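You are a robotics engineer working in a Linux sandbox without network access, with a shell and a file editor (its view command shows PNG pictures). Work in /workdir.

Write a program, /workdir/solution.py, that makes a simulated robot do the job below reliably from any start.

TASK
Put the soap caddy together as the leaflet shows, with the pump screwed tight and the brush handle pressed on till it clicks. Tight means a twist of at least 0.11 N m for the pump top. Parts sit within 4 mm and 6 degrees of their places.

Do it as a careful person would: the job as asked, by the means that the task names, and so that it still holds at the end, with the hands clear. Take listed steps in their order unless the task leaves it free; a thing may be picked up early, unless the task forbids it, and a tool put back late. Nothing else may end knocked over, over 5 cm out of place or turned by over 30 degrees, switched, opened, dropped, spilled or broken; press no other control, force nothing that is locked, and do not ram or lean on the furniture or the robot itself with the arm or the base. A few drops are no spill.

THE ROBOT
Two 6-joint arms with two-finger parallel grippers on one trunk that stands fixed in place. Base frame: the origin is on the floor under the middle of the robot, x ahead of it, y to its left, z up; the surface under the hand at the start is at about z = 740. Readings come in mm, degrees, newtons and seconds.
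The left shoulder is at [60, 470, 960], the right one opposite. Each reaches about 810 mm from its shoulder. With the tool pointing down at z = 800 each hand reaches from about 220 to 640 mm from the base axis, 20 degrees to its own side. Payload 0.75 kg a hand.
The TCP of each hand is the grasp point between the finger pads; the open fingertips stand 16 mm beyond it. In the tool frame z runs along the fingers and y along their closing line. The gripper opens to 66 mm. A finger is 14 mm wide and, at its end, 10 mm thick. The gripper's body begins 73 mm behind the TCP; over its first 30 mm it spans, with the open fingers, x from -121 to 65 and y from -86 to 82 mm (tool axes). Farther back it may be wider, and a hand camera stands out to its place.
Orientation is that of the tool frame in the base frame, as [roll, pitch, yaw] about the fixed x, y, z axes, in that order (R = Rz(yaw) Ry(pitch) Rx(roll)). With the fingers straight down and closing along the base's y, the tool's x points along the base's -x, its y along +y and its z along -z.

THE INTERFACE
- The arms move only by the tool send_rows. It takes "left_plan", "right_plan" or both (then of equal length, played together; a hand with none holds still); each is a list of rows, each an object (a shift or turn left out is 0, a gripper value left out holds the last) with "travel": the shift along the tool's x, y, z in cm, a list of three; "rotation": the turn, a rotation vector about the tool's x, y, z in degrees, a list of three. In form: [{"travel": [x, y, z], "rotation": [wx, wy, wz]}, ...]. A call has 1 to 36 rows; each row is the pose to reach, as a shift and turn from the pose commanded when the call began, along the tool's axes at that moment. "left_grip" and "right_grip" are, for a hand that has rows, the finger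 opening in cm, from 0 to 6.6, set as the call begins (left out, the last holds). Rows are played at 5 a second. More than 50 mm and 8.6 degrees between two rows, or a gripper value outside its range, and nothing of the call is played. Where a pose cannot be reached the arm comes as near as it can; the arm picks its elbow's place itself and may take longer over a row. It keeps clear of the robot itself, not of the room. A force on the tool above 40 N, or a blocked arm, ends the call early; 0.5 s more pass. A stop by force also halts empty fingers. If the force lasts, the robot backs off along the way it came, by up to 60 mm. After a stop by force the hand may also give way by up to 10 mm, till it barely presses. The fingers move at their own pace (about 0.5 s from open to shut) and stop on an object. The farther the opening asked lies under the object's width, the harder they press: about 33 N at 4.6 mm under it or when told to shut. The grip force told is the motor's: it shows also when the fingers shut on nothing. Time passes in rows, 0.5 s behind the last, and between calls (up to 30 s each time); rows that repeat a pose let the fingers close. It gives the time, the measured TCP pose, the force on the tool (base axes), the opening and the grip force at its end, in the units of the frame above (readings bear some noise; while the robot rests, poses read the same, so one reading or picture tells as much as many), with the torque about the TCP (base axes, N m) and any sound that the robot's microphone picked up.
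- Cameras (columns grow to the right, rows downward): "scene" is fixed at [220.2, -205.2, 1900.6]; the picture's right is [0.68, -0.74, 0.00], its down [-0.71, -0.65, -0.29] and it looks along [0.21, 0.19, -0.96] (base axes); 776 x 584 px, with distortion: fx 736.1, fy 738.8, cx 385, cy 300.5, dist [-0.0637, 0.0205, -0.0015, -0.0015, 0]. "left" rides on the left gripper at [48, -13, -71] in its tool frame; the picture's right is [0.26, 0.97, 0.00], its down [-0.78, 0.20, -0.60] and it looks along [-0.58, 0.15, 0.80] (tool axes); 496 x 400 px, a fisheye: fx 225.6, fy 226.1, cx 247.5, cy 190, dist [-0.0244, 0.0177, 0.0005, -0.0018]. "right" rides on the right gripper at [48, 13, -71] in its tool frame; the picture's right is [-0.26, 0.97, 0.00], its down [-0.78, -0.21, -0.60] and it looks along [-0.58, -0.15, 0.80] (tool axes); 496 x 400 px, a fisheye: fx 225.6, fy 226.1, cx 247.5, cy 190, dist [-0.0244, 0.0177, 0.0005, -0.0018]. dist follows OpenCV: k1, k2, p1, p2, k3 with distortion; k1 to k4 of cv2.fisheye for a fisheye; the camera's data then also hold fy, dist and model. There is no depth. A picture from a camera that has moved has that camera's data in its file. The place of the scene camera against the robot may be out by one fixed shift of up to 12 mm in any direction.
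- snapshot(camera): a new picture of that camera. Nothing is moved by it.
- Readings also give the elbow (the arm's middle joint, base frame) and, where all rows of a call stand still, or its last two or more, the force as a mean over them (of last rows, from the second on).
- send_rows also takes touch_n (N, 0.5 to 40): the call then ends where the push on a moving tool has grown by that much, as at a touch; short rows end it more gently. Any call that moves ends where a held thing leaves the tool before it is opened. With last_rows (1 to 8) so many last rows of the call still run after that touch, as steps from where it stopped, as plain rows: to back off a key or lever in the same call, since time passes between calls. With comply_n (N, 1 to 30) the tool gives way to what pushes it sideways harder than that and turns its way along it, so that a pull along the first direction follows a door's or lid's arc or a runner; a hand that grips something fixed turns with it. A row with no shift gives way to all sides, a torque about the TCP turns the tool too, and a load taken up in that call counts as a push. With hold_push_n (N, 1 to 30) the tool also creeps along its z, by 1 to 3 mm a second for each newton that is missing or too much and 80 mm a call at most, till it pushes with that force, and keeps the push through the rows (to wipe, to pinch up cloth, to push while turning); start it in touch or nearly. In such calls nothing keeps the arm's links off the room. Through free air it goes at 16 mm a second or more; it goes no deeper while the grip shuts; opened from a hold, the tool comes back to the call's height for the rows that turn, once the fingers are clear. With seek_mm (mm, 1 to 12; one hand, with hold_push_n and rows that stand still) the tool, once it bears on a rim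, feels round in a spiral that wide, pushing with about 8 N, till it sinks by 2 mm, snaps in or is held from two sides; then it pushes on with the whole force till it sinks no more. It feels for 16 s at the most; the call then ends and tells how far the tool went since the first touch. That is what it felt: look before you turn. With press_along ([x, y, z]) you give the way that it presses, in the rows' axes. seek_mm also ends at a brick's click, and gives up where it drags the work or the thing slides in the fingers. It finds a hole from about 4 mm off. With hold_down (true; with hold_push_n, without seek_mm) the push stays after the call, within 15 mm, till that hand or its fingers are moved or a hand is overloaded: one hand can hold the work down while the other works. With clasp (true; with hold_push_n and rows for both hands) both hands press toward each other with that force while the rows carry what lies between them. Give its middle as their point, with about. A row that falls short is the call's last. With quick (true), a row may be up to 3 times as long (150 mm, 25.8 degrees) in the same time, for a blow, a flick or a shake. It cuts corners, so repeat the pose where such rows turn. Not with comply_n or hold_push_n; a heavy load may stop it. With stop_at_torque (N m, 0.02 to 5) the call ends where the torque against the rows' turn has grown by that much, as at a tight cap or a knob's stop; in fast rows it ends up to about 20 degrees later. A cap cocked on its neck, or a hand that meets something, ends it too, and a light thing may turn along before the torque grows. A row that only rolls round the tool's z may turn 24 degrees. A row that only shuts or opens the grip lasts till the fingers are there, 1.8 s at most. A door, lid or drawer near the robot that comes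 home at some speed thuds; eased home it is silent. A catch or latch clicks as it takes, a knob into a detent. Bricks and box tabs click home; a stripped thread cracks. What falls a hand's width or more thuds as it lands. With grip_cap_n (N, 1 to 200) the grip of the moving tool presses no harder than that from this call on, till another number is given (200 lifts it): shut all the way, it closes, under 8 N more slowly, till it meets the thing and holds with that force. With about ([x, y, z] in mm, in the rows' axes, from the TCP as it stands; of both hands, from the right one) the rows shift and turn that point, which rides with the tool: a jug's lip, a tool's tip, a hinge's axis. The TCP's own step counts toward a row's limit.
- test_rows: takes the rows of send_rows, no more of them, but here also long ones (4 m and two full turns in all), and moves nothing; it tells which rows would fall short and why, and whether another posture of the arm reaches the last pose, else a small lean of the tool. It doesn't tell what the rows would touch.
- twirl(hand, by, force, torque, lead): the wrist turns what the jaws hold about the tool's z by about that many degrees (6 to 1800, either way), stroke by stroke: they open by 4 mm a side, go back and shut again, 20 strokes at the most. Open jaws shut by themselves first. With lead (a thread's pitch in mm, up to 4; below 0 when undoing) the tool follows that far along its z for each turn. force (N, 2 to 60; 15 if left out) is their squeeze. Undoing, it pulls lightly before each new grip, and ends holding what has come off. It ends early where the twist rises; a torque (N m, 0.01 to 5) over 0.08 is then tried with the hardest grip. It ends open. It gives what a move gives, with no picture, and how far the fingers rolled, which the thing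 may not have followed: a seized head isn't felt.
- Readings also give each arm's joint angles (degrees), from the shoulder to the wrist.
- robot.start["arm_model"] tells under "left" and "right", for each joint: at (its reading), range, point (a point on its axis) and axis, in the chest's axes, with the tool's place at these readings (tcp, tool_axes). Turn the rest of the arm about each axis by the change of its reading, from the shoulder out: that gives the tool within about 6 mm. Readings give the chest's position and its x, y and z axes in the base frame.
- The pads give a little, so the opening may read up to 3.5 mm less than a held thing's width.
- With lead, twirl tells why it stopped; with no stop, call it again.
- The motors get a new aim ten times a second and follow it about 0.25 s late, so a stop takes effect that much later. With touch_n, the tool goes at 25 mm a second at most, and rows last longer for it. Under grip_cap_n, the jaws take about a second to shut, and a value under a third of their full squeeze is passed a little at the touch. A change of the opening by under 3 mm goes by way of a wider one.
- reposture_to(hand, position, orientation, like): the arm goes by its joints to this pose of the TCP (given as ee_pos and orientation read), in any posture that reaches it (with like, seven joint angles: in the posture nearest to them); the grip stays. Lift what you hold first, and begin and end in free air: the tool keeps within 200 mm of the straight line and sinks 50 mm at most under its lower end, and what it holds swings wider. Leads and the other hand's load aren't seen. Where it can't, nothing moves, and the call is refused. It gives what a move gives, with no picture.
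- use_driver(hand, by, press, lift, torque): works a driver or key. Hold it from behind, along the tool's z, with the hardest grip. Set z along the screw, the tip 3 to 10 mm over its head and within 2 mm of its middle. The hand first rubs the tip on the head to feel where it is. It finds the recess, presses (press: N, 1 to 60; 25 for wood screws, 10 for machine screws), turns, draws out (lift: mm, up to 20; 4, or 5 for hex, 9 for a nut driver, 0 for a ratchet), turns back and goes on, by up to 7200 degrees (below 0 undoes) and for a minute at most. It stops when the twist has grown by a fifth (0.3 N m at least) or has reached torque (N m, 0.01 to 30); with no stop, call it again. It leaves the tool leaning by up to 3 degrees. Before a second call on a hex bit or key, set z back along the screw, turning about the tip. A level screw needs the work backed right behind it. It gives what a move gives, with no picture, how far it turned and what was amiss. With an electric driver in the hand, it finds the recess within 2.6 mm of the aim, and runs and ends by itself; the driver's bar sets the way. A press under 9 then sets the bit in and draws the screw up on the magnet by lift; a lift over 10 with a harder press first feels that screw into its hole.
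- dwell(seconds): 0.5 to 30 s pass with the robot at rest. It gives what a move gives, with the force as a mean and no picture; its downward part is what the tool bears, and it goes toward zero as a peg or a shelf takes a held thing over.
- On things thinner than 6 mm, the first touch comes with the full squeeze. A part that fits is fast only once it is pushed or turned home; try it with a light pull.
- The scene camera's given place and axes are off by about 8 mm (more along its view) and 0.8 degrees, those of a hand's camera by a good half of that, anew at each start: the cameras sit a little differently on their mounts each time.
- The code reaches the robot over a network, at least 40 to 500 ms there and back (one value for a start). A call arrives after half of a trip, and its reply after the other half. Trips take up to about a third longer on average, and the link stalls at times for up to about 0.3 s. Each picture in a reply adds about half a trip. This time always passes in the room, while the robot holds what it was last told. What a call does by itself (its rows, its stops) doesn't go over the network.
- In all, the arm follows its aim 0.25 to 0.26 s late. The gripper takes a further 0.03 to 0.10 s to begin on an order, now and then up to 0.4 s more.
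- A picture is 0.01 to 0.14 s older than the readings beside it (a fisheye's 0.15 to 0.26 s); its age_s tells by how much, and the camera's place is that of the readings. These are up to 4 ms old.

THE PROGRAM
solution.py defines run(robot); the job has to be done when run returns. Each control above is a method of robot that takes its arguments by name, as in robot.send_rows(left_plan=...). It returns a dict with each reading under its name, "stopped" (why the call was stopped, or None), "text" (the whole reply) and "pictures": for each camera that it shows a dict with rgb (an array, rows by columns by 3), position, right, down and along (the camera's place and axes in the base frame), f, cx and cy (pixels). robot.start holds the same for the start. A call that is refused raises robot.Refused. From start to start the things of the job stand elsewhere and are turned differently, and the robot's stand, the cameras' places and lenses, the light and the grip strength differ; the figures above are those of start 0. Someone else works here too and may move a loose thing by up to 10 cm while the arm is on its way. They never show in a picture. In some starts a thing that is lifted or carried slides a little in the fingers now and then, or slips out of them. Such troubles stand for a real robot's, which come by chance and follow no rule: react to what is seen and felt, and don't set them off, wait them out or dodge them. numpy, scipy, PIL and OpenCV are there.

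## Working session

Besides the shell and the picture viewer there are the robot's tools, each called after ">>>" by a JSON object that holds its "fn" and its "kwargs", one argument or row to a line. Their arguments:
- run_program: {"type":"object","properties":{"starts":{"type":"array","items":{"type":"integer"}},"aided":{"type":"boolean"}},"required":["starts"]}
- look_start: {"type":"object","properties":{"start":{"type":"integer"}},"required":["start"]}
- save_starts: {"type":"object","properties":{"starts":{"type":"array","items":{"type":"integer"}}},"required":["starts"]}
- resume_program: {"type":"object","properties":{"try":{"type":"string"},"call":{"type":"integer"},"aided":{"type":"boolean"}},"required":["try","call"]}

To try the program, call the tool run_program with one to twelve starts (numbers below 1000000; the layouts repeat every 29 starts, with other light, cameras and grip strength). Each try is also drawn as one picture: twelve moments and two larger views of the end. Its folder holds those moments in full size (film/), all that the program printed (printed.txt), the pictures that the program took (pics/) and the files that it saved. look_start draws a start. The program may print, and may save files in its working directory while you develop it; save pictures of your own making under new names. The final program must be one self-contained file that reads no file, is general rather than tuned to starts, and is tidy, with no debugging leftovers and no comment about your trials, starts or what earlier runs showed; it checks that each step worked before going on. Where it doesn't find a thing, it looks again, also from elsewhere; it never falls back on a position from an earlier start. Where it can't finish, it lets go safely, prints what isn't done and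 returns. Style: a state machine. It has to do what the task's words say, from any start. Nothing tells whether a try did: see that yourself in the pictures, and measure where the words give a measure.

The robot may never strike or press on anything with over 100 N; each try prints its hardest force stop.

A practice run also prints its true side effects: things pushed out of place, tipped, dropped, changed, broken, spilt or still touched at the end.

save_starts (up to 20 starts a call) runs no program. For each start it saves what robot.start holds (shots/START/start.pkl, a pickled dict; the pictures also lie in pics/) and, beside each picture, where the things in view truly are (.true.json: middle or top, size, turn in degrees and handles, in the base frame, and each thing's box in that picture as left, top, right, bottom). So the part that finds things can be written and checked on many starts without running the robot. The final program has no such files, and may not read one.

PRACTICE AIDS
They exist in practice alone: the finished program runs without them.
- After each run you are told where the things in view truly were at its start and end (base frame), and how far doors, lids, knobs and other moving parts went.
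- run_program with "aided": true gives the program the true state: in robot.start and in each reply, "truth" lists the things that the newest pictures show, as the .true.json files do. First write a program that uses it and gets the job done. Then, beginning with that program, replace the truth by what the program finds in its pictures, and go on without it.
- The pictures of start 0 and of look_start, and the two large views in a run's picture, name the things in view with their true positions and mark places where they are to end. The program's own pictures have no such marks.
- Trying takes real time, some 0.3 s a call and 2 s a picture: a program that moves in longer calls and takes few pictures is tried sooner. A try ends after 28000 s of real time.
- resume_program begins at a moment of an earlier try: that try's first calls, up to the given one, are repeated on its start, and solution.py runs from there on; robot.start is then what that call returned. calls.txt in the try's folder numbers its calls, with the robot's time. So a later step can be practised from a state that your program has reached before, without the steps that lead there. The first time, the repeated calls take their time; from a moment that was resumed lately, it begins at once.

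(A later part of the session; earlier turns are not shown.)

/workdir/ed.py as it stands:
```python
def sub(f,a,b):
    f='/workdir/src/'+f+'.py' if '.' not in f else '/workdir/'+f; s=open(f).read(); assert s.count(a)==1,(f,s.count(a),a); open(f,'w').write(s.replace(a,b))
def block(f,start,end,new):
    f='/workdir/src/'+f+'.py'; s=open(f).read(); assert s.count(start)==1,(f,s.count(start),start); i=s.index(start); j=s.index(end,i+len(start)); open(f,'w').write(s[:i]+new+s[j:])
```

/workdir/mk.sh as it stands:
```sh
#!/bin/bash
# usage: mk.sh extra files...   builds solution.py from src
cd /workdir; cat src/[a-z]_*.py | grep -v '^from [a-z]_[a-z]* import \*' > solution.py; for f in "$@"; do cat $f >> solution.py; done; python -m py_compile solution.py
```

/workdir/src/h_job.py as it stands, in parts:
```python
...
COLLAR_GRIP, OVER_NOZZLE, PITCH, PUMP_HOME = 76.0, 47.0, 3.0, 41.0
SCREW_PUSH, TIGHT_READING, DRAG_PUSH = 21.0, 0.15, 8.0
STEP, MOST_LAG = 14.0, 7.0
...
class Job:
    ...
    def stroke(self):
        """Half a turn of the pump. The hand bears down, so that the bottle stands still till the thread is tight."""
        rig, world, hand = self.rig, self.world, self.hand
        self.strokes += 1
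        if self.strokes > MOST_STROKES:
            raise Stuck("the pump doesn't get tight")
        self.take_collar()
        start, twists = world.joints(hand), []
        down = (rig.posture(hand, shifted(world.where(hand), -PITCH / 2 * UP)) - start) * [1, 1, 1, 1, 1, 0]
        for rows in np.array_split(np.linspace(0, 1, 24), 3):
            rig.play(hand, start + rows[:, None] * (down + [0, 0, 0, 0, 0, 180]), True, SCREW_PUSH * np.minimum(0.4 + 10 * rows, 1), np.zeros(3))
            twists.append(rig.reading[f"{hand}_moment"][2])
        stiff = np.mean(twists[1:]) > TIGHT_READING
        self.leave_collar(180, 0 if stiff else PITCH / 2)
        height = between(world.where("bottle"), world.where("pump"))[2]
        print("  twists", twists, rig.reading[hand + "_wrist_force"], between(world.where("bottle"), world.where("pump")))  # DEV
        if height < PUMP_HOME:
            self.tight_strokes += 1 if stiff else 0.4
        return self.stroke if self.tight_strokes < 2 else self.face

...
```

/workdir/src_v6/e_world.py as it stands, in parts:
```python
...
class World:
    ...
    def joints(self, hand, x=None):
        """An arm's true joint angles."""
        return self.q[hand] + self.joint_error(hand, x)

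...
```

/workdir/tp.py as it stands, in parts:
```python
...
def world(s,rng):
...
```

```bash
cd /workdir && grep -n -i -E 'stop_at_torque|twirl|hold_push' *.py | grep -v '^solution' | cut -c1-220; grep -l -i -E 'stop_at_torque|twirl|moment|torque' runs/0[0-3]*/printed.txt runs/0[0-3]*/calls.txt 2>/dev/null | head -20
```

```text
runs/004_start0/printed.txt
runs/023_start8/printed.txt
```

```bash
cd /workdir && export OMP_NUM_THREADS=1 OPENBLAS_NUM_THREADS=1; head -c 1500 runs/023_start8/printed.txt; ls runs | sed -n 15,50p | tr '\n' ' '; grep -c -i -E 'torque|moment' runs/02[0-9]*/calls.txt | grep -v ':0'; ls runs/023_start8; cut -c1-200 runs/023_start8/calls.txt | tail -12
```

```text
time_s: 770.7
left_ee_pos: [308.2, 217.7, 873.0]
left_orientation: [-176.0, -4.2, -20.1]
left_wrist_force: [-0.3, 0.1, 16.1]
left_mean force: [0.12, -0.64, 15.56]
left_moment: [-0.1, 0.05, 0.04]
left_gripper_width: 29.2
left_grip_force: 32.8
left_joint angles: [48.6, 8.7, 0.0, 117.2, -7.0, 52.5, -147.3]
left_elbow: [128.1, 388.6, 1249.1]
right_ee_pos: [296.2, -473.5, 982.4]
right_orientation: [-179.3, -1.0, 177.0]
right_wrist_force: [0.1, -0.3, 0.7]
right_mean force: [0.06, 0.12, 0.07]
right_moment: [-0.03, -0.06, -0.05]
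right_gripper_width: 41.7
right_grip_force: 0.1
right_joint angles: [-0.4, -20.4, 0.0, 125.9, -0.6, 75.7, 2.8]
right_elbow: [9.9, -471.8, 1261.6]
chest position: [-0.0, -0.3, 960.0]
chest axes: [[1.0, 0.0, 0.0002], [0.0, 1.0, 0.0001], [-0.0002, -0.0001, 1.0]]
calls 425 real 130
016_start13 017_start13 017_start7 017_start8 018_start8 019_start8 020_start8 021_start8 022_start8 023_start8 024_start8 025_start8 026_start8 027_start8 028_start12 028_start3 028_start7 028_start9 029_start0 030_start22 030_start3 030_start7 031_start22 031_start3 031_start30 031_start34 031_start35 031_start40 031_start42 031_start48 032_start3 032_start60 032_start62 032_start63 032_start64 032_start68 calls.txt
ck
film.png
log.pkl
printed.txt
solution.py
trace.txt
414 867.8 s dwell
415 869.0 s dwell
416 872.0 s send_rows
417 872.2 s snapshot
418 873.5 s dwell
419 874.7 s dwell
420 875.9 s dwell
421 877.1 s dwell
422 877.9 s send_rows
423 879.0 s send_rows
424 881.1 s send_rows
425 887.9 s send_rows
```

```bash
cd /workdir && export OMP_NUM_THREADS=1 OPENBLAS_NUM_THREADS=1; for r in 024 025 026; do echo == $r; sed -n '/^def exp/,$p' runs/${r}_start8/solution.py | head -40 | cut -c1-210; grep -v -E '^   look|arrive' runs/${r}_start8/trace.txt | cut -c1-200 | tail -32; done | head -210
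```

```text
== 024
321 watch handle t=832 real=366
323 insert handle t=852 real=390
  hover [-0.1  0.6 16.5 -0.4  0.   0. ] [1.2 1.2 0.8 1.2 1.1 1.9]
  settled [-0.1  0.6 16.5 -0.4  0.   0. ]
  entered [-0.2  0.8  3.7  0.1  0.2 -0. ]
  down [ 0.7 -0.   1.9 -0.  -0.1 -0. ] [ 0.8  0.1 10.7] {'heard', "left joints allow a turn about the tool's z of"}
  pressed [ 0.6  0.3  1.4 -0.2 -0.1 -0. ] [ 0.   0.6 25.9] []
  seen [ 1.   0.6  1.1 -0.1 -0.2 -0. ]
333 release handle t=868 real=422
336 check handle t=876 real=429
  placed handle [ 0.9 -0.   1.8 -0.5 -0.6 -0. ]
338 choose handle t=876 real=435
338 approach rail t=876 real=437 left cost 4.6 z [-0.6  0.8 -0. ] at [  8.3  -5.8 135.2] to dish
342 grip rail t=891 real=449
  at grip [-4.  -0.5 -5.6 -0.6  0.4  1.2] tip 746.6077333504549 [-9.4 -4.  26.6]
Traceback (most recent call last):
  File "solution.py", line 1844, in run
    try: job.run(globals()[state](job) if state.startswith('exp') else getattr(job,state))
         ~~~~~~~^^^^^^^^^^^^^^^^^^^^^^^^^^^^^^^^^^^^^^^^^^^^^^^^^^^^^^^^^^^^^^^^^^^^^^^^^^
  File "solution.py", line 1518, in run
    state = state()
  File "solution.py", line 1841, in g
    return f(self)
  File "solution.py", line 1624, in grip
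    width = rig.fingers(hand, 0)
  File "solution.py", line 1489, in fingers
    self.send(hand, [self.command[hand]], **{f"{hand}_grip": float(opening) / 10}, **options)
    ~~~~~~~~~^^^^^^^^^^^^^^^^^^^^^^^^^^^^^^^^^^^^^^^^^^^^^^^^^^^^^^^^^^^^^^^^^^^^^^^^^^^^^^^^
  File "solution.py", line 1409, in send
    raise Trouble(f"the {hand} arm stopped: {self.reading['stopped']}")
<run_path>.Trouble: the left arm stopped: stopped in row 1 (left hand): the force on the tool passed its limit at 49 N (the readings are from after the stop); the commanded pose is now the measured on

== 025
def exp4(job):
    rig,w=job.rig,job.world; h='left'
    for lean,skew,op in ((0,0,30),(-25,0,30),(-45,0,30),(25,0,30),(45,0,30),(0,25,0),(0,-25,0),(0,45,0),(0,0,0),(0,0,60)):
        R=rot_z(90)@DOWN@rot_y(lean)@rot_x(skew)
        M=pose(np.array([380,385,740])-R@[0,0,16],R)
        rig.travel(h,inverse(h,shifted(M,25*UP)),op)
        w.loosen('rail',[3,3,0,0,0,2])
        rig.look([h],'rail')
        rig.line(h,shifted(M,12*UP))
        out=[]
        for z in np.arange(10,-8,-1.5):
            rig.play(h,np.array([rig.posture(h,shifted(M,z*UP))]),True)
            out.append((apply(w.where(h),[0,0,16])[2]-740,rig.force(h)[2]))
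            if out[-1][1]>10: break
        print(' touch',lean,skew,op,np.array(out[-5:]).T.round(1).tolist())
        rig.line(h,shifted(M,25*UP))
 touch 0 0 30 [[3.1, 1.8, 0.4, 0.3, 0.2], [-0.4, 1.9, 3.5, 7.3, 15.5]]
 touch -25 0 30 [[6.9, 4.8, 3.5, 3.4, 3.2], [1.0, 1.0, 1.9, 5.7, 12.3]]
 touch -45 0 30 [[8.4, 7.2, 6.2, 6.1, 6.0], [1.4, 1.3, 2.5, 8.5, 10.5]]
 touch 25 0 30 [[6.0, 5.2, 3.5, 3.5, 3.3], [1.4, 0.5, 2.6, 6.3, 16.5]]
Traceback (most recent call last):
  File "solution.py", line 1844, in run
    try: job.run(globals()[state](job) if state.startswith('exp') else getattr(job,state))
                 ~~~~~~~~~~~~~~~~^^^^^
  File "solution.py", line 1853, in exp4
    rig.travel(h,inverse(h,shifted(M,25*UP)),op)
    ~~~~~~~~~~^^^^^^^^^^^^^^^^^^^^^^^^^^^^^^^^^^
  File "solution.py", line 1482, in travel
    self.play(hand, eased([self.world.joints(hand), *way], hand, 30), **({} if opening is None else {f"{hand}_grip": opening / 10}))
    ~~~~~~~~~^^^^^^^^^^^^^^^^^^^^^^^^^^^^^^^^^^^^^^^^^^^^^^^^^^^^^^^^^^^^^^^^^^^^^^^^^^^^^^^^^^^^^^^^^^^^^^^^^^^^^^^^^^^^^^^^^^^^^^^
  File "solution.py", line 1428, in play
    self.send(hand, commands, **options)
    ~~~~~~~~~^^^^^^^^^^^^^^^^^^^^^^^^^^^
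  File "solution.py", line 1409, in send
    raise Trouble(f"the {hand} arm stopped: {self.reading['stopped']}")
<run_path>.Trouble: the left arm stopped: stopped in row 8 (left hand): the force on the tool passed its limit at 40 N (the readings are from after the stop); the commanded pose is now the measured on

== 026
def exp4(job):
    rig,w=job.rig,job.world; h='left'
    for lean,skew,op in ((0,0,0),(0,20,0),(0,-20,0),(0,-40,0),(0,0,60),(-60,0,30)):
        R=rot_z(90)@DOWN@rot_y(lean)@rot_x(skew)
        M=pose(np.array([380,385,740])-R@[0,0,16],R)
        rig.travel(h,inverse(h,shifted(M,25*UP)),op)
        w.loosen('rail',[3,3,0,0,0,2])
        rig.look([h],'rail')
        rig.line(h,shifted(M,16*UP))
        out=[]
        for z in np.arange(14,-8,-1.5):
            rig.play(h,np.array([rig.posture(h,shifted(M,z*UP))]),True)
            out.append((apply(w.where(h),[0,0,16])[2]-740,rig.force(h)[2]))
            if out[-1][1]>10: break
        print(' touch',lean,skew,op,np.array(out[-5:]).T.round(1).tolist())
        rig.line(h,shifted(M,25*UP))
 touch 0 0 0 [[4.3, 2.2, 0.7, 0.7, 0.6], [2.3, 1.6, 5.4, 9.6, 14.8]]
 touch 0 20 0 [[5.6, 4.1, 3.5, 3.2, 3.8], [0.9, 0.9, 4.6, 7.9, 13.1]]
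 touch 0 -20 0 [[5.6, 4.1, 3.6, 3.3, 3.2], [0.9, 2.0, 2.5, 9.4, 16.5]]
 touch 0 -40 0 [[8.3, 7.5, 6.3, 6.2, 6.1], [0.7, 1.4, 5.4, 8.2, 12.6]]
 touch 0 0 60 [[5.4, 4.0, 2.4, 1.1, 0.8], [2.6, 1.0, 2.4, 1.3, 10.2]]
 touch -60 0 30 [[28.0], [15.0]]
```

```bash
cd /workdir && export OMP_NUM_THREADS=1 OPENBLAS_NUM_THREADS=1; for r in 021 022 023; do echo == $r; sed -n '/^def exp/,$p' runs/${r}_start8/solution.py | head -30 | cut -c1-230; grep -v -E '^   look|arrive' runs/${r}_start8/trace.txt | grep -v -E '^(left|right|chest)' | cut -c1-200 | tail -22; done | head -150
```

```text
== 021
def exp2(job):
    rig,w=job.rig,job.world; h='left'
    rig.travel('right',PARK['right'])
    def gp():
        P=w.where('pump'); return P@pose((0,0,60.5+16.5),rot_z(90)@DOWN)
    qs=[inverse(h,backed(gp()@pose(R=rot_z(a)),STANDOFF)) for a in (0,180)]
    a=(0,180)[int(qs[1][5]<qs[0][5])]; print(' ',qs)
    G=lambda: gp()@pose(R=rot_z(a))
    rig.travel(h,inverse(h,backed(G(),STANDOFF)),WIDE)
    rig.look([h],'pump')
    M=G()
    for stroke in range(6):
        rig.line(h,backed(M,4),**{'left_grip':4.6})
        rig.arrive(h,M,np.zeros(3),-UP,0.8)
        print(' stroke',stroke,'width',rig.fingers(h,0),between(M,w.where(h)),rig.force(h),rig.reading['left_moment'],tr(job))
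        q0=rig.posture(h,M); 
        for k in range(4):
            qs=[rig.posture(h,shifted(M,-2.5*UP))*[1,1,1,1,1,0]+np.r_[0,0,0,0,0,q0[5]+k*45+j*7.5] for j in range(1,7)]
            rig.play(h,np.array(qs),touching=True)
            print('  ',k,between(M@pose(R=rot_z(45*k+45)),w.where(h)),rig.force(h),rig.reading['left_moment'],'lag %.2f'%(rig.command[h][5]-w.q[h][5]),[l for l in rig.reading['text'].split('\n') if 'sound' in l or 'heard' in l],tr
        rig.relax(h); rig.fingers(h,46)
        M=shifted(M,(w.where(h)[2,3]-M[2,3])*UP)
        rig.line(h,backed(w.where(h),46))
        rig.play(h,eased([w.joints(h),w.joints(h)-np.r_[0,0,0,0,0,180]],h,30))
        print('  free',rig.force(h),rig.reading['left_moment'],'lag %.2f'%(rig.command[h][5]-w.q[h][5]))
   1 [-1.9  0.8  0.9 -0.3 -0.3 -0.7] [-0.6  0.2  7.8] [-0.05, 0.18, 0.05] lag 0.66 [] {'bottle': ([304.0, 220.0, 813.0], 69.0), 'pump': ([301.0, 210.0, 853.0], -15.0)}
   2 [-0.3  1.4  1.2 -0.4  0.  -0.6] [ 0.6 -0.8  6.7] [-0.09, 0.14, 0.07] lag 0.57 [] {'bottle': ([304.0, 220.0, 813.0], 68.0), 'pump': ([294.0, 215.0, 853.0], -60.0)}
   3 [ 0.3  1.6  1.2 -0.3  0.2 -0.3] [-1.1  0.6  2.4] [-0.05, 0.04, -0.01] lag 0.36 [] {'bottle': ([304.0, 221.0, 813.0], 57.0), 'pump': ([293.0, 224.0, 853.0], -105.0)}
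  free [-0.6 -0.5 -0.3] [-0.09, -0.1, -0.05] lag -0.41
 stroke 3 width 29.0 [-0.3 -0.5 -0.5  0.   0.1  0.2] [ 0.6 -0.5  4.5] [0.2, 0.03, 0.03] {'bottle': ([305.0, 221.0, 813.0], 57.0), 'pump': ([295.0, 224.0, 852.0], -105.0)}
   0 [-1.8 -0.   0.2  0.1 -0.4 -0.6] [ 0.2 -0.3  7.5] [-0.1, 0.06, 0.07] lag 0.60 [] {'bottle': ([305.0, 220.0, 813.0], 56.0), 'pump': ([300.0, 229.0, 852.0], -149.0)}
   1 [-1.4  0.8  0.3 -0.2 -0.2 -0.5] [-0.8 -1.   7.6] [-0.11, 0.18, 0.02] lag 0.62 [] {'bottle': ([305.0, 220.0, 813.0], 55.0), 'pump': ([307.0, 230.0, 852.0], 166.0)}
   2 [-0.3  1.7  0.6 -0.4  0.   0.1] [ 1.  -0.4 10.4] [0.15, 0.3, 0.05] lag 0.10 [] {'bottle': ([304.0, 220.0, 813.0], 54.0), 'pump': ([312.0, 225.0, 852.0], 120.0)}
   3 [ 0.7  1.4  0.5 -0.3  0.2 -0.6] [ 1.8 -0.7  7.1] [-0.03, 0.17, 0.06] lag 0.69 [] {'bottle': ([304.0, 220.0, 813.0], 53.0), 'pump': ([313.0, 218.0, 852.0], 76.0)}
  free [-1.3  0.2 -0.8] [-0.03, -0.1, -0.01] lag -0.18
 stroke 4 width 29.1 [-0.1 -0.7  1.6 -0.1 -0.1 -0.2] [ 0.5 -0.8  3.2] [0.18, 0.14, 0.05] {'bottle': ([306.0, 220.0, 813.0], 54.0), 'pump': ([316.0, 218.0, 851.0], 76.0)}
   0 [ 0.1  0.1  1.5 -0.   0.  -0.3] [ 1.2 -0.7 -0.4] [0.03, 0.01, -0.04] lag 0.38 [] {'bottle': ([305.0, 220.0, 813.0], 19.0), 'pump': ([310.0, 211.0, 851.0], 31.0)}
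   1 [-0.3  0.9  1.3 -0.2 -0.1 -0.3] [ 0.8 -1.2 -0.6] [0.03, 0.05, -0.01] lag 0.29 [] {'bottle': ([304.0, 220.0, 813.0], -26.0), 'pump': ([301.0, 209.0, 851.0], -14.0)}
   2 [ 0.6  1.3  1.2 -0.3  0.1 -0.5] [-0.5 -0.1 -0.1] [-0.05, 0.07, -0.01] lag 0.60 [] {'bottle': ([304.0, 220.0, 813.0], -71.0), 'pump': ([294.0, 215.0, 851.0], -59.0)}
   3 [ 1.1  1.1  1.3 -0.2  0.3 -0.3] [-0.5 -0.4  5.7] [-0.14, 0.14, 0.06] lag 0.34 [] {'bottle': ([303.0, 221.0, 813.0], -86.0), 'pump': ([292.0, 224.0, 851.0], -104.0)}
  free [-0.2 -1.  -1.9] [-0.12, -0.02, -0.01] lag -0.23
 stroke 5 width 28.8 [ 0.3 -0.3  0.7 -0.  -0.1  0.1] [ 0.3 -0.6  5.5] [0.3, 0.1, 0.01] {'bottle': ([305.0, 221.0, 813.0], -86.0), 'pump': ([295.0, 224.0, 851.0], -104.0)}
   0 [-0.7  0.3  1.  -0.  -0.   0.3] [-1.6  1.6  5.1] [0.1, 0.06, 0.01] lag -0.19 [] {'bottle': ([305.0, 220.0, 813.0], -87.0), 'pump': ([300.0, 229.0, 850.0], -149.0)}
   1 [-0.1  1.5  1.5 -0.3 -0.1 -0. ] [ 1.4 -1.2  3.8] [0.04, 0.06, 0.03] lag -0.01 [] {'bottle': ([305.0, 220.0, 813.0], -89.0), 'pump': ([307.0, 230.0, 850.0], 166.0)}
   2 [ 0.8  1.3  1.6 -0.5 -0.  -0.3] [ 0.9 -0.9  4.4] [-0.05, 0.08, 0.0] lag 0.06 [] {'bottle': ([304.0, 220.0, 813.0], -90.0), 'pump': ([312.0, 226.0, 850.0], 121.0)}
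   3 [ 0.9  0.9  1.4 -0.1  0.3 -0.2] [ 0.5 -0.9  1.7] [-0.15, -0.02, 0.01] lag 0.43 [] {'bottle': ([303.0, 222.0, 813.0], -116.0), 'pump': ([312.0, 220.0, 850.0], 76.0)}
  free [-0.8 -0.9  0.3] [0.1, 0.04, 0.0] lag -0.70
== 022
def exp2(job):
    rig,w=job.rig,job.world; h='left'
    rig.travel('right',PARK['right'])
    def gp():
        P=w.where('pump'); return P@pose((0,0,60.5+16.5),rot_z(90)@DOWN)
    qs=[inverse(h,backed(gp()@pose(R=rot_z(a)),STANDOFF)) for a in (0,180)]
    a=(0,180)[int(qs[1][5]<qs[0][5])]; print(' ',qs)
    G=lambda: gp()@pose(R=rot_z(a))
    rig.travel(h,inverse(h,backed(G(),STANDOFF)),WIDE)
    rig.look([h],'pump')
    M=G()
    for stroke in range(8):
        rig.line(h,backed(M,4),**{'left_grip':4.6})
        rig.arrive(h,M,np.zeros(3),-UP,0.8)
        print(' stroke',stroke,'width',rig.fingers(h,0),between(M,w.where(h)),rig.force(h),rig.reading['left_moment'],tr(job))
        q0=rig.posture(h,M); 
        for k in range(4):
            qs=[rig.posture(h,shifted(M,-(6+(k*45+j*7.5)/120)*UP))*[1,1,1,1,1,0]+np.r_[0,0,0,0,0,q0[5]+k*45+j*7.5] for j in range(1,7)]
            rig.play(h,np.array(qs),touching=True)
            print('  ',k,between(M@pose(R=rot_z(45*k+45)),w.where(h)),rig.force(h),rig.reading['left_moment'],'lag %.2f'%(rig.command[h][5]-w.q[h][5]),[l for l in rig.reading['text'].split('\n') if 'sound' in l or 'heard' in l],tr
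        rig.relax(h); rig.fingers(h,46)
        M=shifted(M,-1.5*UP*(stroke<5))
        rig.line(h,backed(w.where(h),46))
        rig.play(h,eased([w.joints(h),w.joints(h)-np.r_[0,0,0,0,0,180]],h,30))
        print('  free',rig.force(h),rig.reading['left_moment'],'lag %.2f'%(rig.command[h][5]-w.q[h][5]))
   1 [ 0.3  2.7  1.6 -0.5 -0.2 -0.9] [-1.1  1.6 13.9] [-0.02, 0.38, 0.08] lag 0.75 [] {'bottle': ([306.0, 220.0, 813.0], 142.0), 'pump': ([303.0, 209.0, 849.0], -16.0)}
   2 [ 2.   2.2  1.9 -0.6  0.1 -0. ] [ 1.4  0.7 13.5] [0.05, 0.18, 0.06] lag -0.16 [] {'bottle': ([305.0, 220.0, 813.0], 142.0), 'pump': ([294.0, 215.0, 849.0], -62.0)}
   3 [ 3.8  1.1  2.1 -0.5  0.7 -0.5] [ 0.2 -0.6 13.8] [0.1, 0.25, 0.02] lag 0.24 [] {'bottle': ([305.0, 221.0, 813.0], 141.0), 'pump': ([294.0, 224.0, 849.0], -107.0)}
  free [-0.7 -0.9 -0.8] [-0.01, 0.0, 0.0] lag 0.26
 stroke 5 width 28.9 [-0.  -0.6 -0.8 -0.2  0.1  0.2] [ 0.1 -0.8  3.4] [0.12, 0.03, 0.0] {'bottle': ([306.0, 221.0, 813.0], 141.0), 'pump': ([296.0, 224.0, 849.0], -107.0)}
   0 [-2.   2.3 -0.   0.1 -0.8 -0.9] [-2.2  2.9 18.4] [-0.07, 0.26, 0.09] lag 0.47 [] {'bottle': ([308.0, 220.0, 813.0], 140.0), 'pump': ([303.0, 228.0, 848.0], -151.0)}
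   1 [ 0.7  3.1  0.5 -0.6 -0.4 -0.5] [-0.1  1.  15.2] [0.01, 0.37, 0.07] lag 0.34 [] {'bottle': ([307.0, 220.0, 813.0], 139.0), 'pump': ([309.0, 229.0, 848.0], 163.0)}
   2 [ 3.4  3.   0.9 -1.1  0.3 -0.7] [ 0.9  2.6 16.2] [0.06, 0.26, 0.05] lag 0.56 [] {'bottle': ([306.0, 220.0, 813.0], 139.0), 'pump': ([315.0, 225.0, 848.0], 118.0)}
   3 [ 3.9  1.3  1.4 -0.6  1.  -0.3] [ 0.4 -0.7 14.4] [0.15, 0.22, 0.08] lag 0.43 [] {'bottle': ([305.0, 220.0, 813.0], 138.0), 'pump': ([314.0, 218.0, 848.0], 73.0)}
  free [-0.2  0.4 -0.8] [0.05, 0.09, 0.03] lag -0.18
 stroke 6 width 29.1 [-0.   0.2 -0.5 -0.1  0.1  0. ] [ 0.7 -0.3  3.6] [0.2, 0.03, 0.0] {'bottle': ([307.0, 221.0, 813.0], 138.0), 'pump': ([317.0, 218.0, 848.0], 73.0)}
   0 [-1.7  1.9  0.5 -0.  -0.5 -1.4] [-2.5  5.  15.4] [-0.18, 0.02, 0.15] lag 1.19 [] {'bottle': ([307.0, 220.0, 813.0], 115.0), 'pump': ([313.0, 210.0, 847.0], 29.0)}
   1 [ 0.5  3.7  0.7 -0.5 -0.7 -1.9] [ 0.3  2.8 13.7] [0.13, 0.32, 0.17] lag 1.20 [] {'bottle': ([307.0, 219.0, 813.0], 77.0), 'pump': ([304.0, 209.0, 847.0], -15.0)}
   2 [ 2.7  3.1  0.9 -0.9  0.2 -1.2] [ 0.3  2.6 15.4] [0.0, 0.19, 0.22] lag 0.96 [] {'bottle': ([305.0, 220.0, 813.0], 31.0), 'pump': ([296.0, 214.0, 847.0], -61.0)}
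   3 [ 3.   3.   0.8 -0.7  0.7 -1.1] [-1.1  0.5 15.3] [-0.03, 0.15, 0.13] lag 1.05 [] {'bottle': ([303.0, 220.0, 813.0], -14.0), 'pump': ([292.0, 223.0, 847.0], -106.0)}
  free [-0.4  0.6 -1.5] [-0.1, 0.01, -0.03] lag -0.06
 stroke 7 width 28.9 [ 0.4 -0.4  0.3  0.2 -0.   0.1] [ 0.6 -0.9  4.2] [0.2, 0.05, 0.0] {'bottle': ([303.0, 221.0, 813.0], -14.0), 'pump': ([293.0, 224.0, 847.0], -105.0)}
   0 [-2.8  1.   0.9 -0.2 -0.8 -0.7] [-0.1  1.2 14.6] [0.08, 0.19, 0.12] lag 0.72 [] {'bottle': ([306.0, 220.0, 813.0], -58.0), 'pump': ([301.0, 229.0, 847.0], -149.0)}
   1 [-1.6  3.2  1.  -0.7 -0.7 -1.8] [-0.5  1.1 15.4] [0.04, 0.37, 0.26] lag 1.54 [] {'bottle': ([307.0, 219.0, 813.0], -101.0), 'pump': ([309.0, 230.0, 847.0], 167.0)}
   2 [ 1.1  3.4  1.  -1.1  0.3 -1. ] [ 0.   1.6 14.8] [0.07, 0.15, 0.12] lag 1.07 [] {'bottle': ([306.0, 219.0, 813.0], -147.0), 'pump': ([315.0, 225.0, 847.0], 121.0)}
   3 [ 2.8  2.1  1.3 -0.6  0.8 -1. ] [ 0.  -0.5 12.5] [-0.01, 0.1, 0.13] lag 1.01 [] {'bottle': ([305.0, 220.0, 813.0], 168.0), 'pump': ([315.0, 217.0, 847.0], 76.0)}
  free [-0.3  1.6 -1.4] [-0.06, -0.02, 0.04] lag -0.09
== 023
def exp2(job):
    rig,w=job.rig,job.world; h='left'
    rig.travel('right',PARK['right'])
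    def gp():
        P=w.where('pump'); return P@pose((0,0,60.5+16.5),rot_z(90)@DOWN)
    qs=[inverse(h,backed(gp()@pose(R=rot_z(a)),STANDOFF)) for a in (0,180)]
    a=(0,180)[int(qs[1][5]<qs[0][5])]; print(' ',qs)
    G=lambda: gp()@pose(R=rot_z(a))
    rig.travel(h,inverse(h,backed(G(),STANDOFF)),WIDE)
    rig.look([h],'pump')
    M=G()
    for stroke in range(8):
        rig.line(h,backed(M,4),**{'left_grip':4.6})
        rig.arrive(h,M,np.zeros(3),-UP,0.8)
        print(' stroke',stroke,'width',rig.fingers(h,0),between(M,w.where(h)),rig.force(h),rig.reading['left_moment'],tr(job))
        q0=rig.posture(h,M); 
        for k in range(4):
            qs=[rig.posture(h,shifted(M,-(6+(k*45+j*7.5)/120)*UP))*[1,1,1,1,1,0]+np.r_[0,0,0,0,0,q0[5]+k*45+j*7.5] for j in range(1,7)]
            rig.play(h,np.array(qs),touching=True)
            print('  ',k,between(M@pose(R=rot_z(45*k+45)),w.where(h)),rig.force(h),rig.reading['left_moment'],'lag %.2f'%(rig.command[h][5]-w.q[h][5]),[l for l in rig.reading['text'].split('\n') if 'sound' in l or 'heard' in l],tr
        rig.relax(h); rig.fingers(h,46)
        M=shifted(M,-1.5*UP*(stroke<5))
        rig.line(h,backed(w.where(h),46))
        rig.play(h,eased([w.joints(h),w.joints(h)-np.r_[0,0,0,0,0,180]],h,30))
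        print('  free',rig.force(h),rig.reading['left_moment'],'lag %.2f'%(rig.command[h][5]-w.q[h][5]))
def exp3(job):
    rig,w=job.rig,job.world; h='left'
    M=backed(w.where(h),-46)
    for stroke,F in enumerate((15,24,24,33)):
        rig.line(h,backed(M,4),**{'left_grip':4.6})
  free [-0.9 -0.1 -0.2] [-0.1, -0.03, -0.01] lag 0.07
 stroke 1 width 28.9 [ 0.2 -0.2  0.1 -0.2 -0.1  0.2] [0.3 0.2 3.4] [-0.12, 0.06, 0.05] {'bottle': ([305.0, 221.0, 813.0], -10.0), 'pump': ([295.0, 222.0, 847.0], -101.0)}
   pushed [ 0.3  0.8  0.8 -0.4 -0.   0.2] [ 1.4  0.4 23.8]
   0 [ 1.  -2.9  3.   0.6  0.5 -1.5] [ 1.6 -1.7 23. ] [-0.11, 0.13, 0.25] lag 1.55 [] {'bottle': ([303.0, 222.0, 812.0], -91.0), 'pump': ([303.0, 232.0, 847.0], 177.0)}
      [0.11, 0.1, 0.08, 0.09]
   1 [-3.3 -0.8  2.9  0.6 -0.5 -0.5] [-0.9 -0.5 14.9] [-0.12, 0.21, 0.19] lag 0.87 [] {'bottle': ([303.0, 221.0, 813.0], 178.0), 'pump': ([313.0, 221.0, 847.0], 87.0)}
      [0.08, 0.1, 0.08, 0.07]
  free [ 0.5 -1.2  0.1] [0.1, 0.05, -0.01] lag -0.34
 stroke 2 width 28.4 [-0.4  0.3  0.4 -0.  -0.2 -0.1] [ 0.6 -0.8  5.1] [0.03, 0.24, 0.02] {'bottle': ([303.0, 221.0, 813.0], 178.0), 'pump': ([314.0, 220.0, 847.0], 87.0)}
   pushed [-0.2  0.6  1.  -0.1 -0.2 -0.2] [ 1.8 -1.2 25.4]
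   0 [ 1.  -2.   2.   0.1  0.2 -1.7] [ 0.3 -1.6 23. ] [-0.19, 0.08, 0.21] lag 1.52 [] {'bottle': ([304.0, 224.0, 813.0], 93.0), 'pump': ([304.0, 214.0, 847.0], 1.0)}
      [0.09, 0.07, 0.03, 0.06]
   1 [-1.7  0.2  2.4  0.2 -0.1 -1.5] [-0.9 -0.3 19.5] [-0.13, 0.13, 0.2] lag 1.41 [] {'bottle': ([306.0, 220.0, 813.0], 3.0), 'pump': ([296.0, 220.0, 847.0], -89.0)}
      [0.08, 0.11, 0.11, 0.08]
  free [ 0.9 -0.4  0.2] [-0.03, 0.03, 0.03] lag -0.35
 stroke 3 width 28.4 [ 0.4 -0.3  0.  -0.2  0.   0.2] [0.  0.5 4.5] [0.03, 0.24, 0.01] {'bottle': ([306.0, 220.0, 813.0], 3.0), 'pump': ([296.0, 219.0, 847.0], -88.0)}
   pushed [ 0.8  0.7  1.4 -0.2 -0.   0. ] [ 1.3 -1.  31.9]
   0 [ 2.  -2.5  2.4  0.7  0.4 -1.9] [-0.3  0.8 31.1] [-0.28, 0.05, 0.3] lag 1.65 [] {'bottle': ([303.0, 221.0, 812.0], -83.0), 'pump': ([302.0, 231.0, 846.0], -175.0)}
      [0.16, 0.12, 0.12, 0.13]
   1 [-2.2  0.6  2.8  0.3 -0.4 -1.6] [-0.4 -0.6 25.2] [-0.14, 0.18, 0.32] lag 1.86 [] {'bottle': ([302.0, 220.0, 812.0], -174.0), 'pump': ([312.0, 221.0, 847.0], 95.0)}
      [0.13, 0.13, 0.07, 0.09]
  free [ 0.9 -0.8  0.3] [0.11, 0.05, 0.0] lag -0.26
```

```bash
cd /workdir && python - <<'E'
from ed import *
sub('h_job','SCREW_PUSH, TIGHT_READING, DRAG_PUSH = 21.0, 0.15, 8.0','SCREW_PUSH, TIGHT_PUSH, TIGHT_READING, DRAG_PUSH = 21.0, 25.0, 0.15, 8.0')
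sub('h_job','''        start, twists = world.joints(hand), []
''','''        start, twists, push = world.joints(hand), [], TIGHT_PUSH if self.tight_strokes else SCREW_PUSH
''')
sub('h_job','True, SCREW_PUSH * np.minimum','True, push * np.minimum')
E
./mk.sh devlib.py && rm -rf src_v6 && cp -r src src_v6
```

```text
(no output)
```

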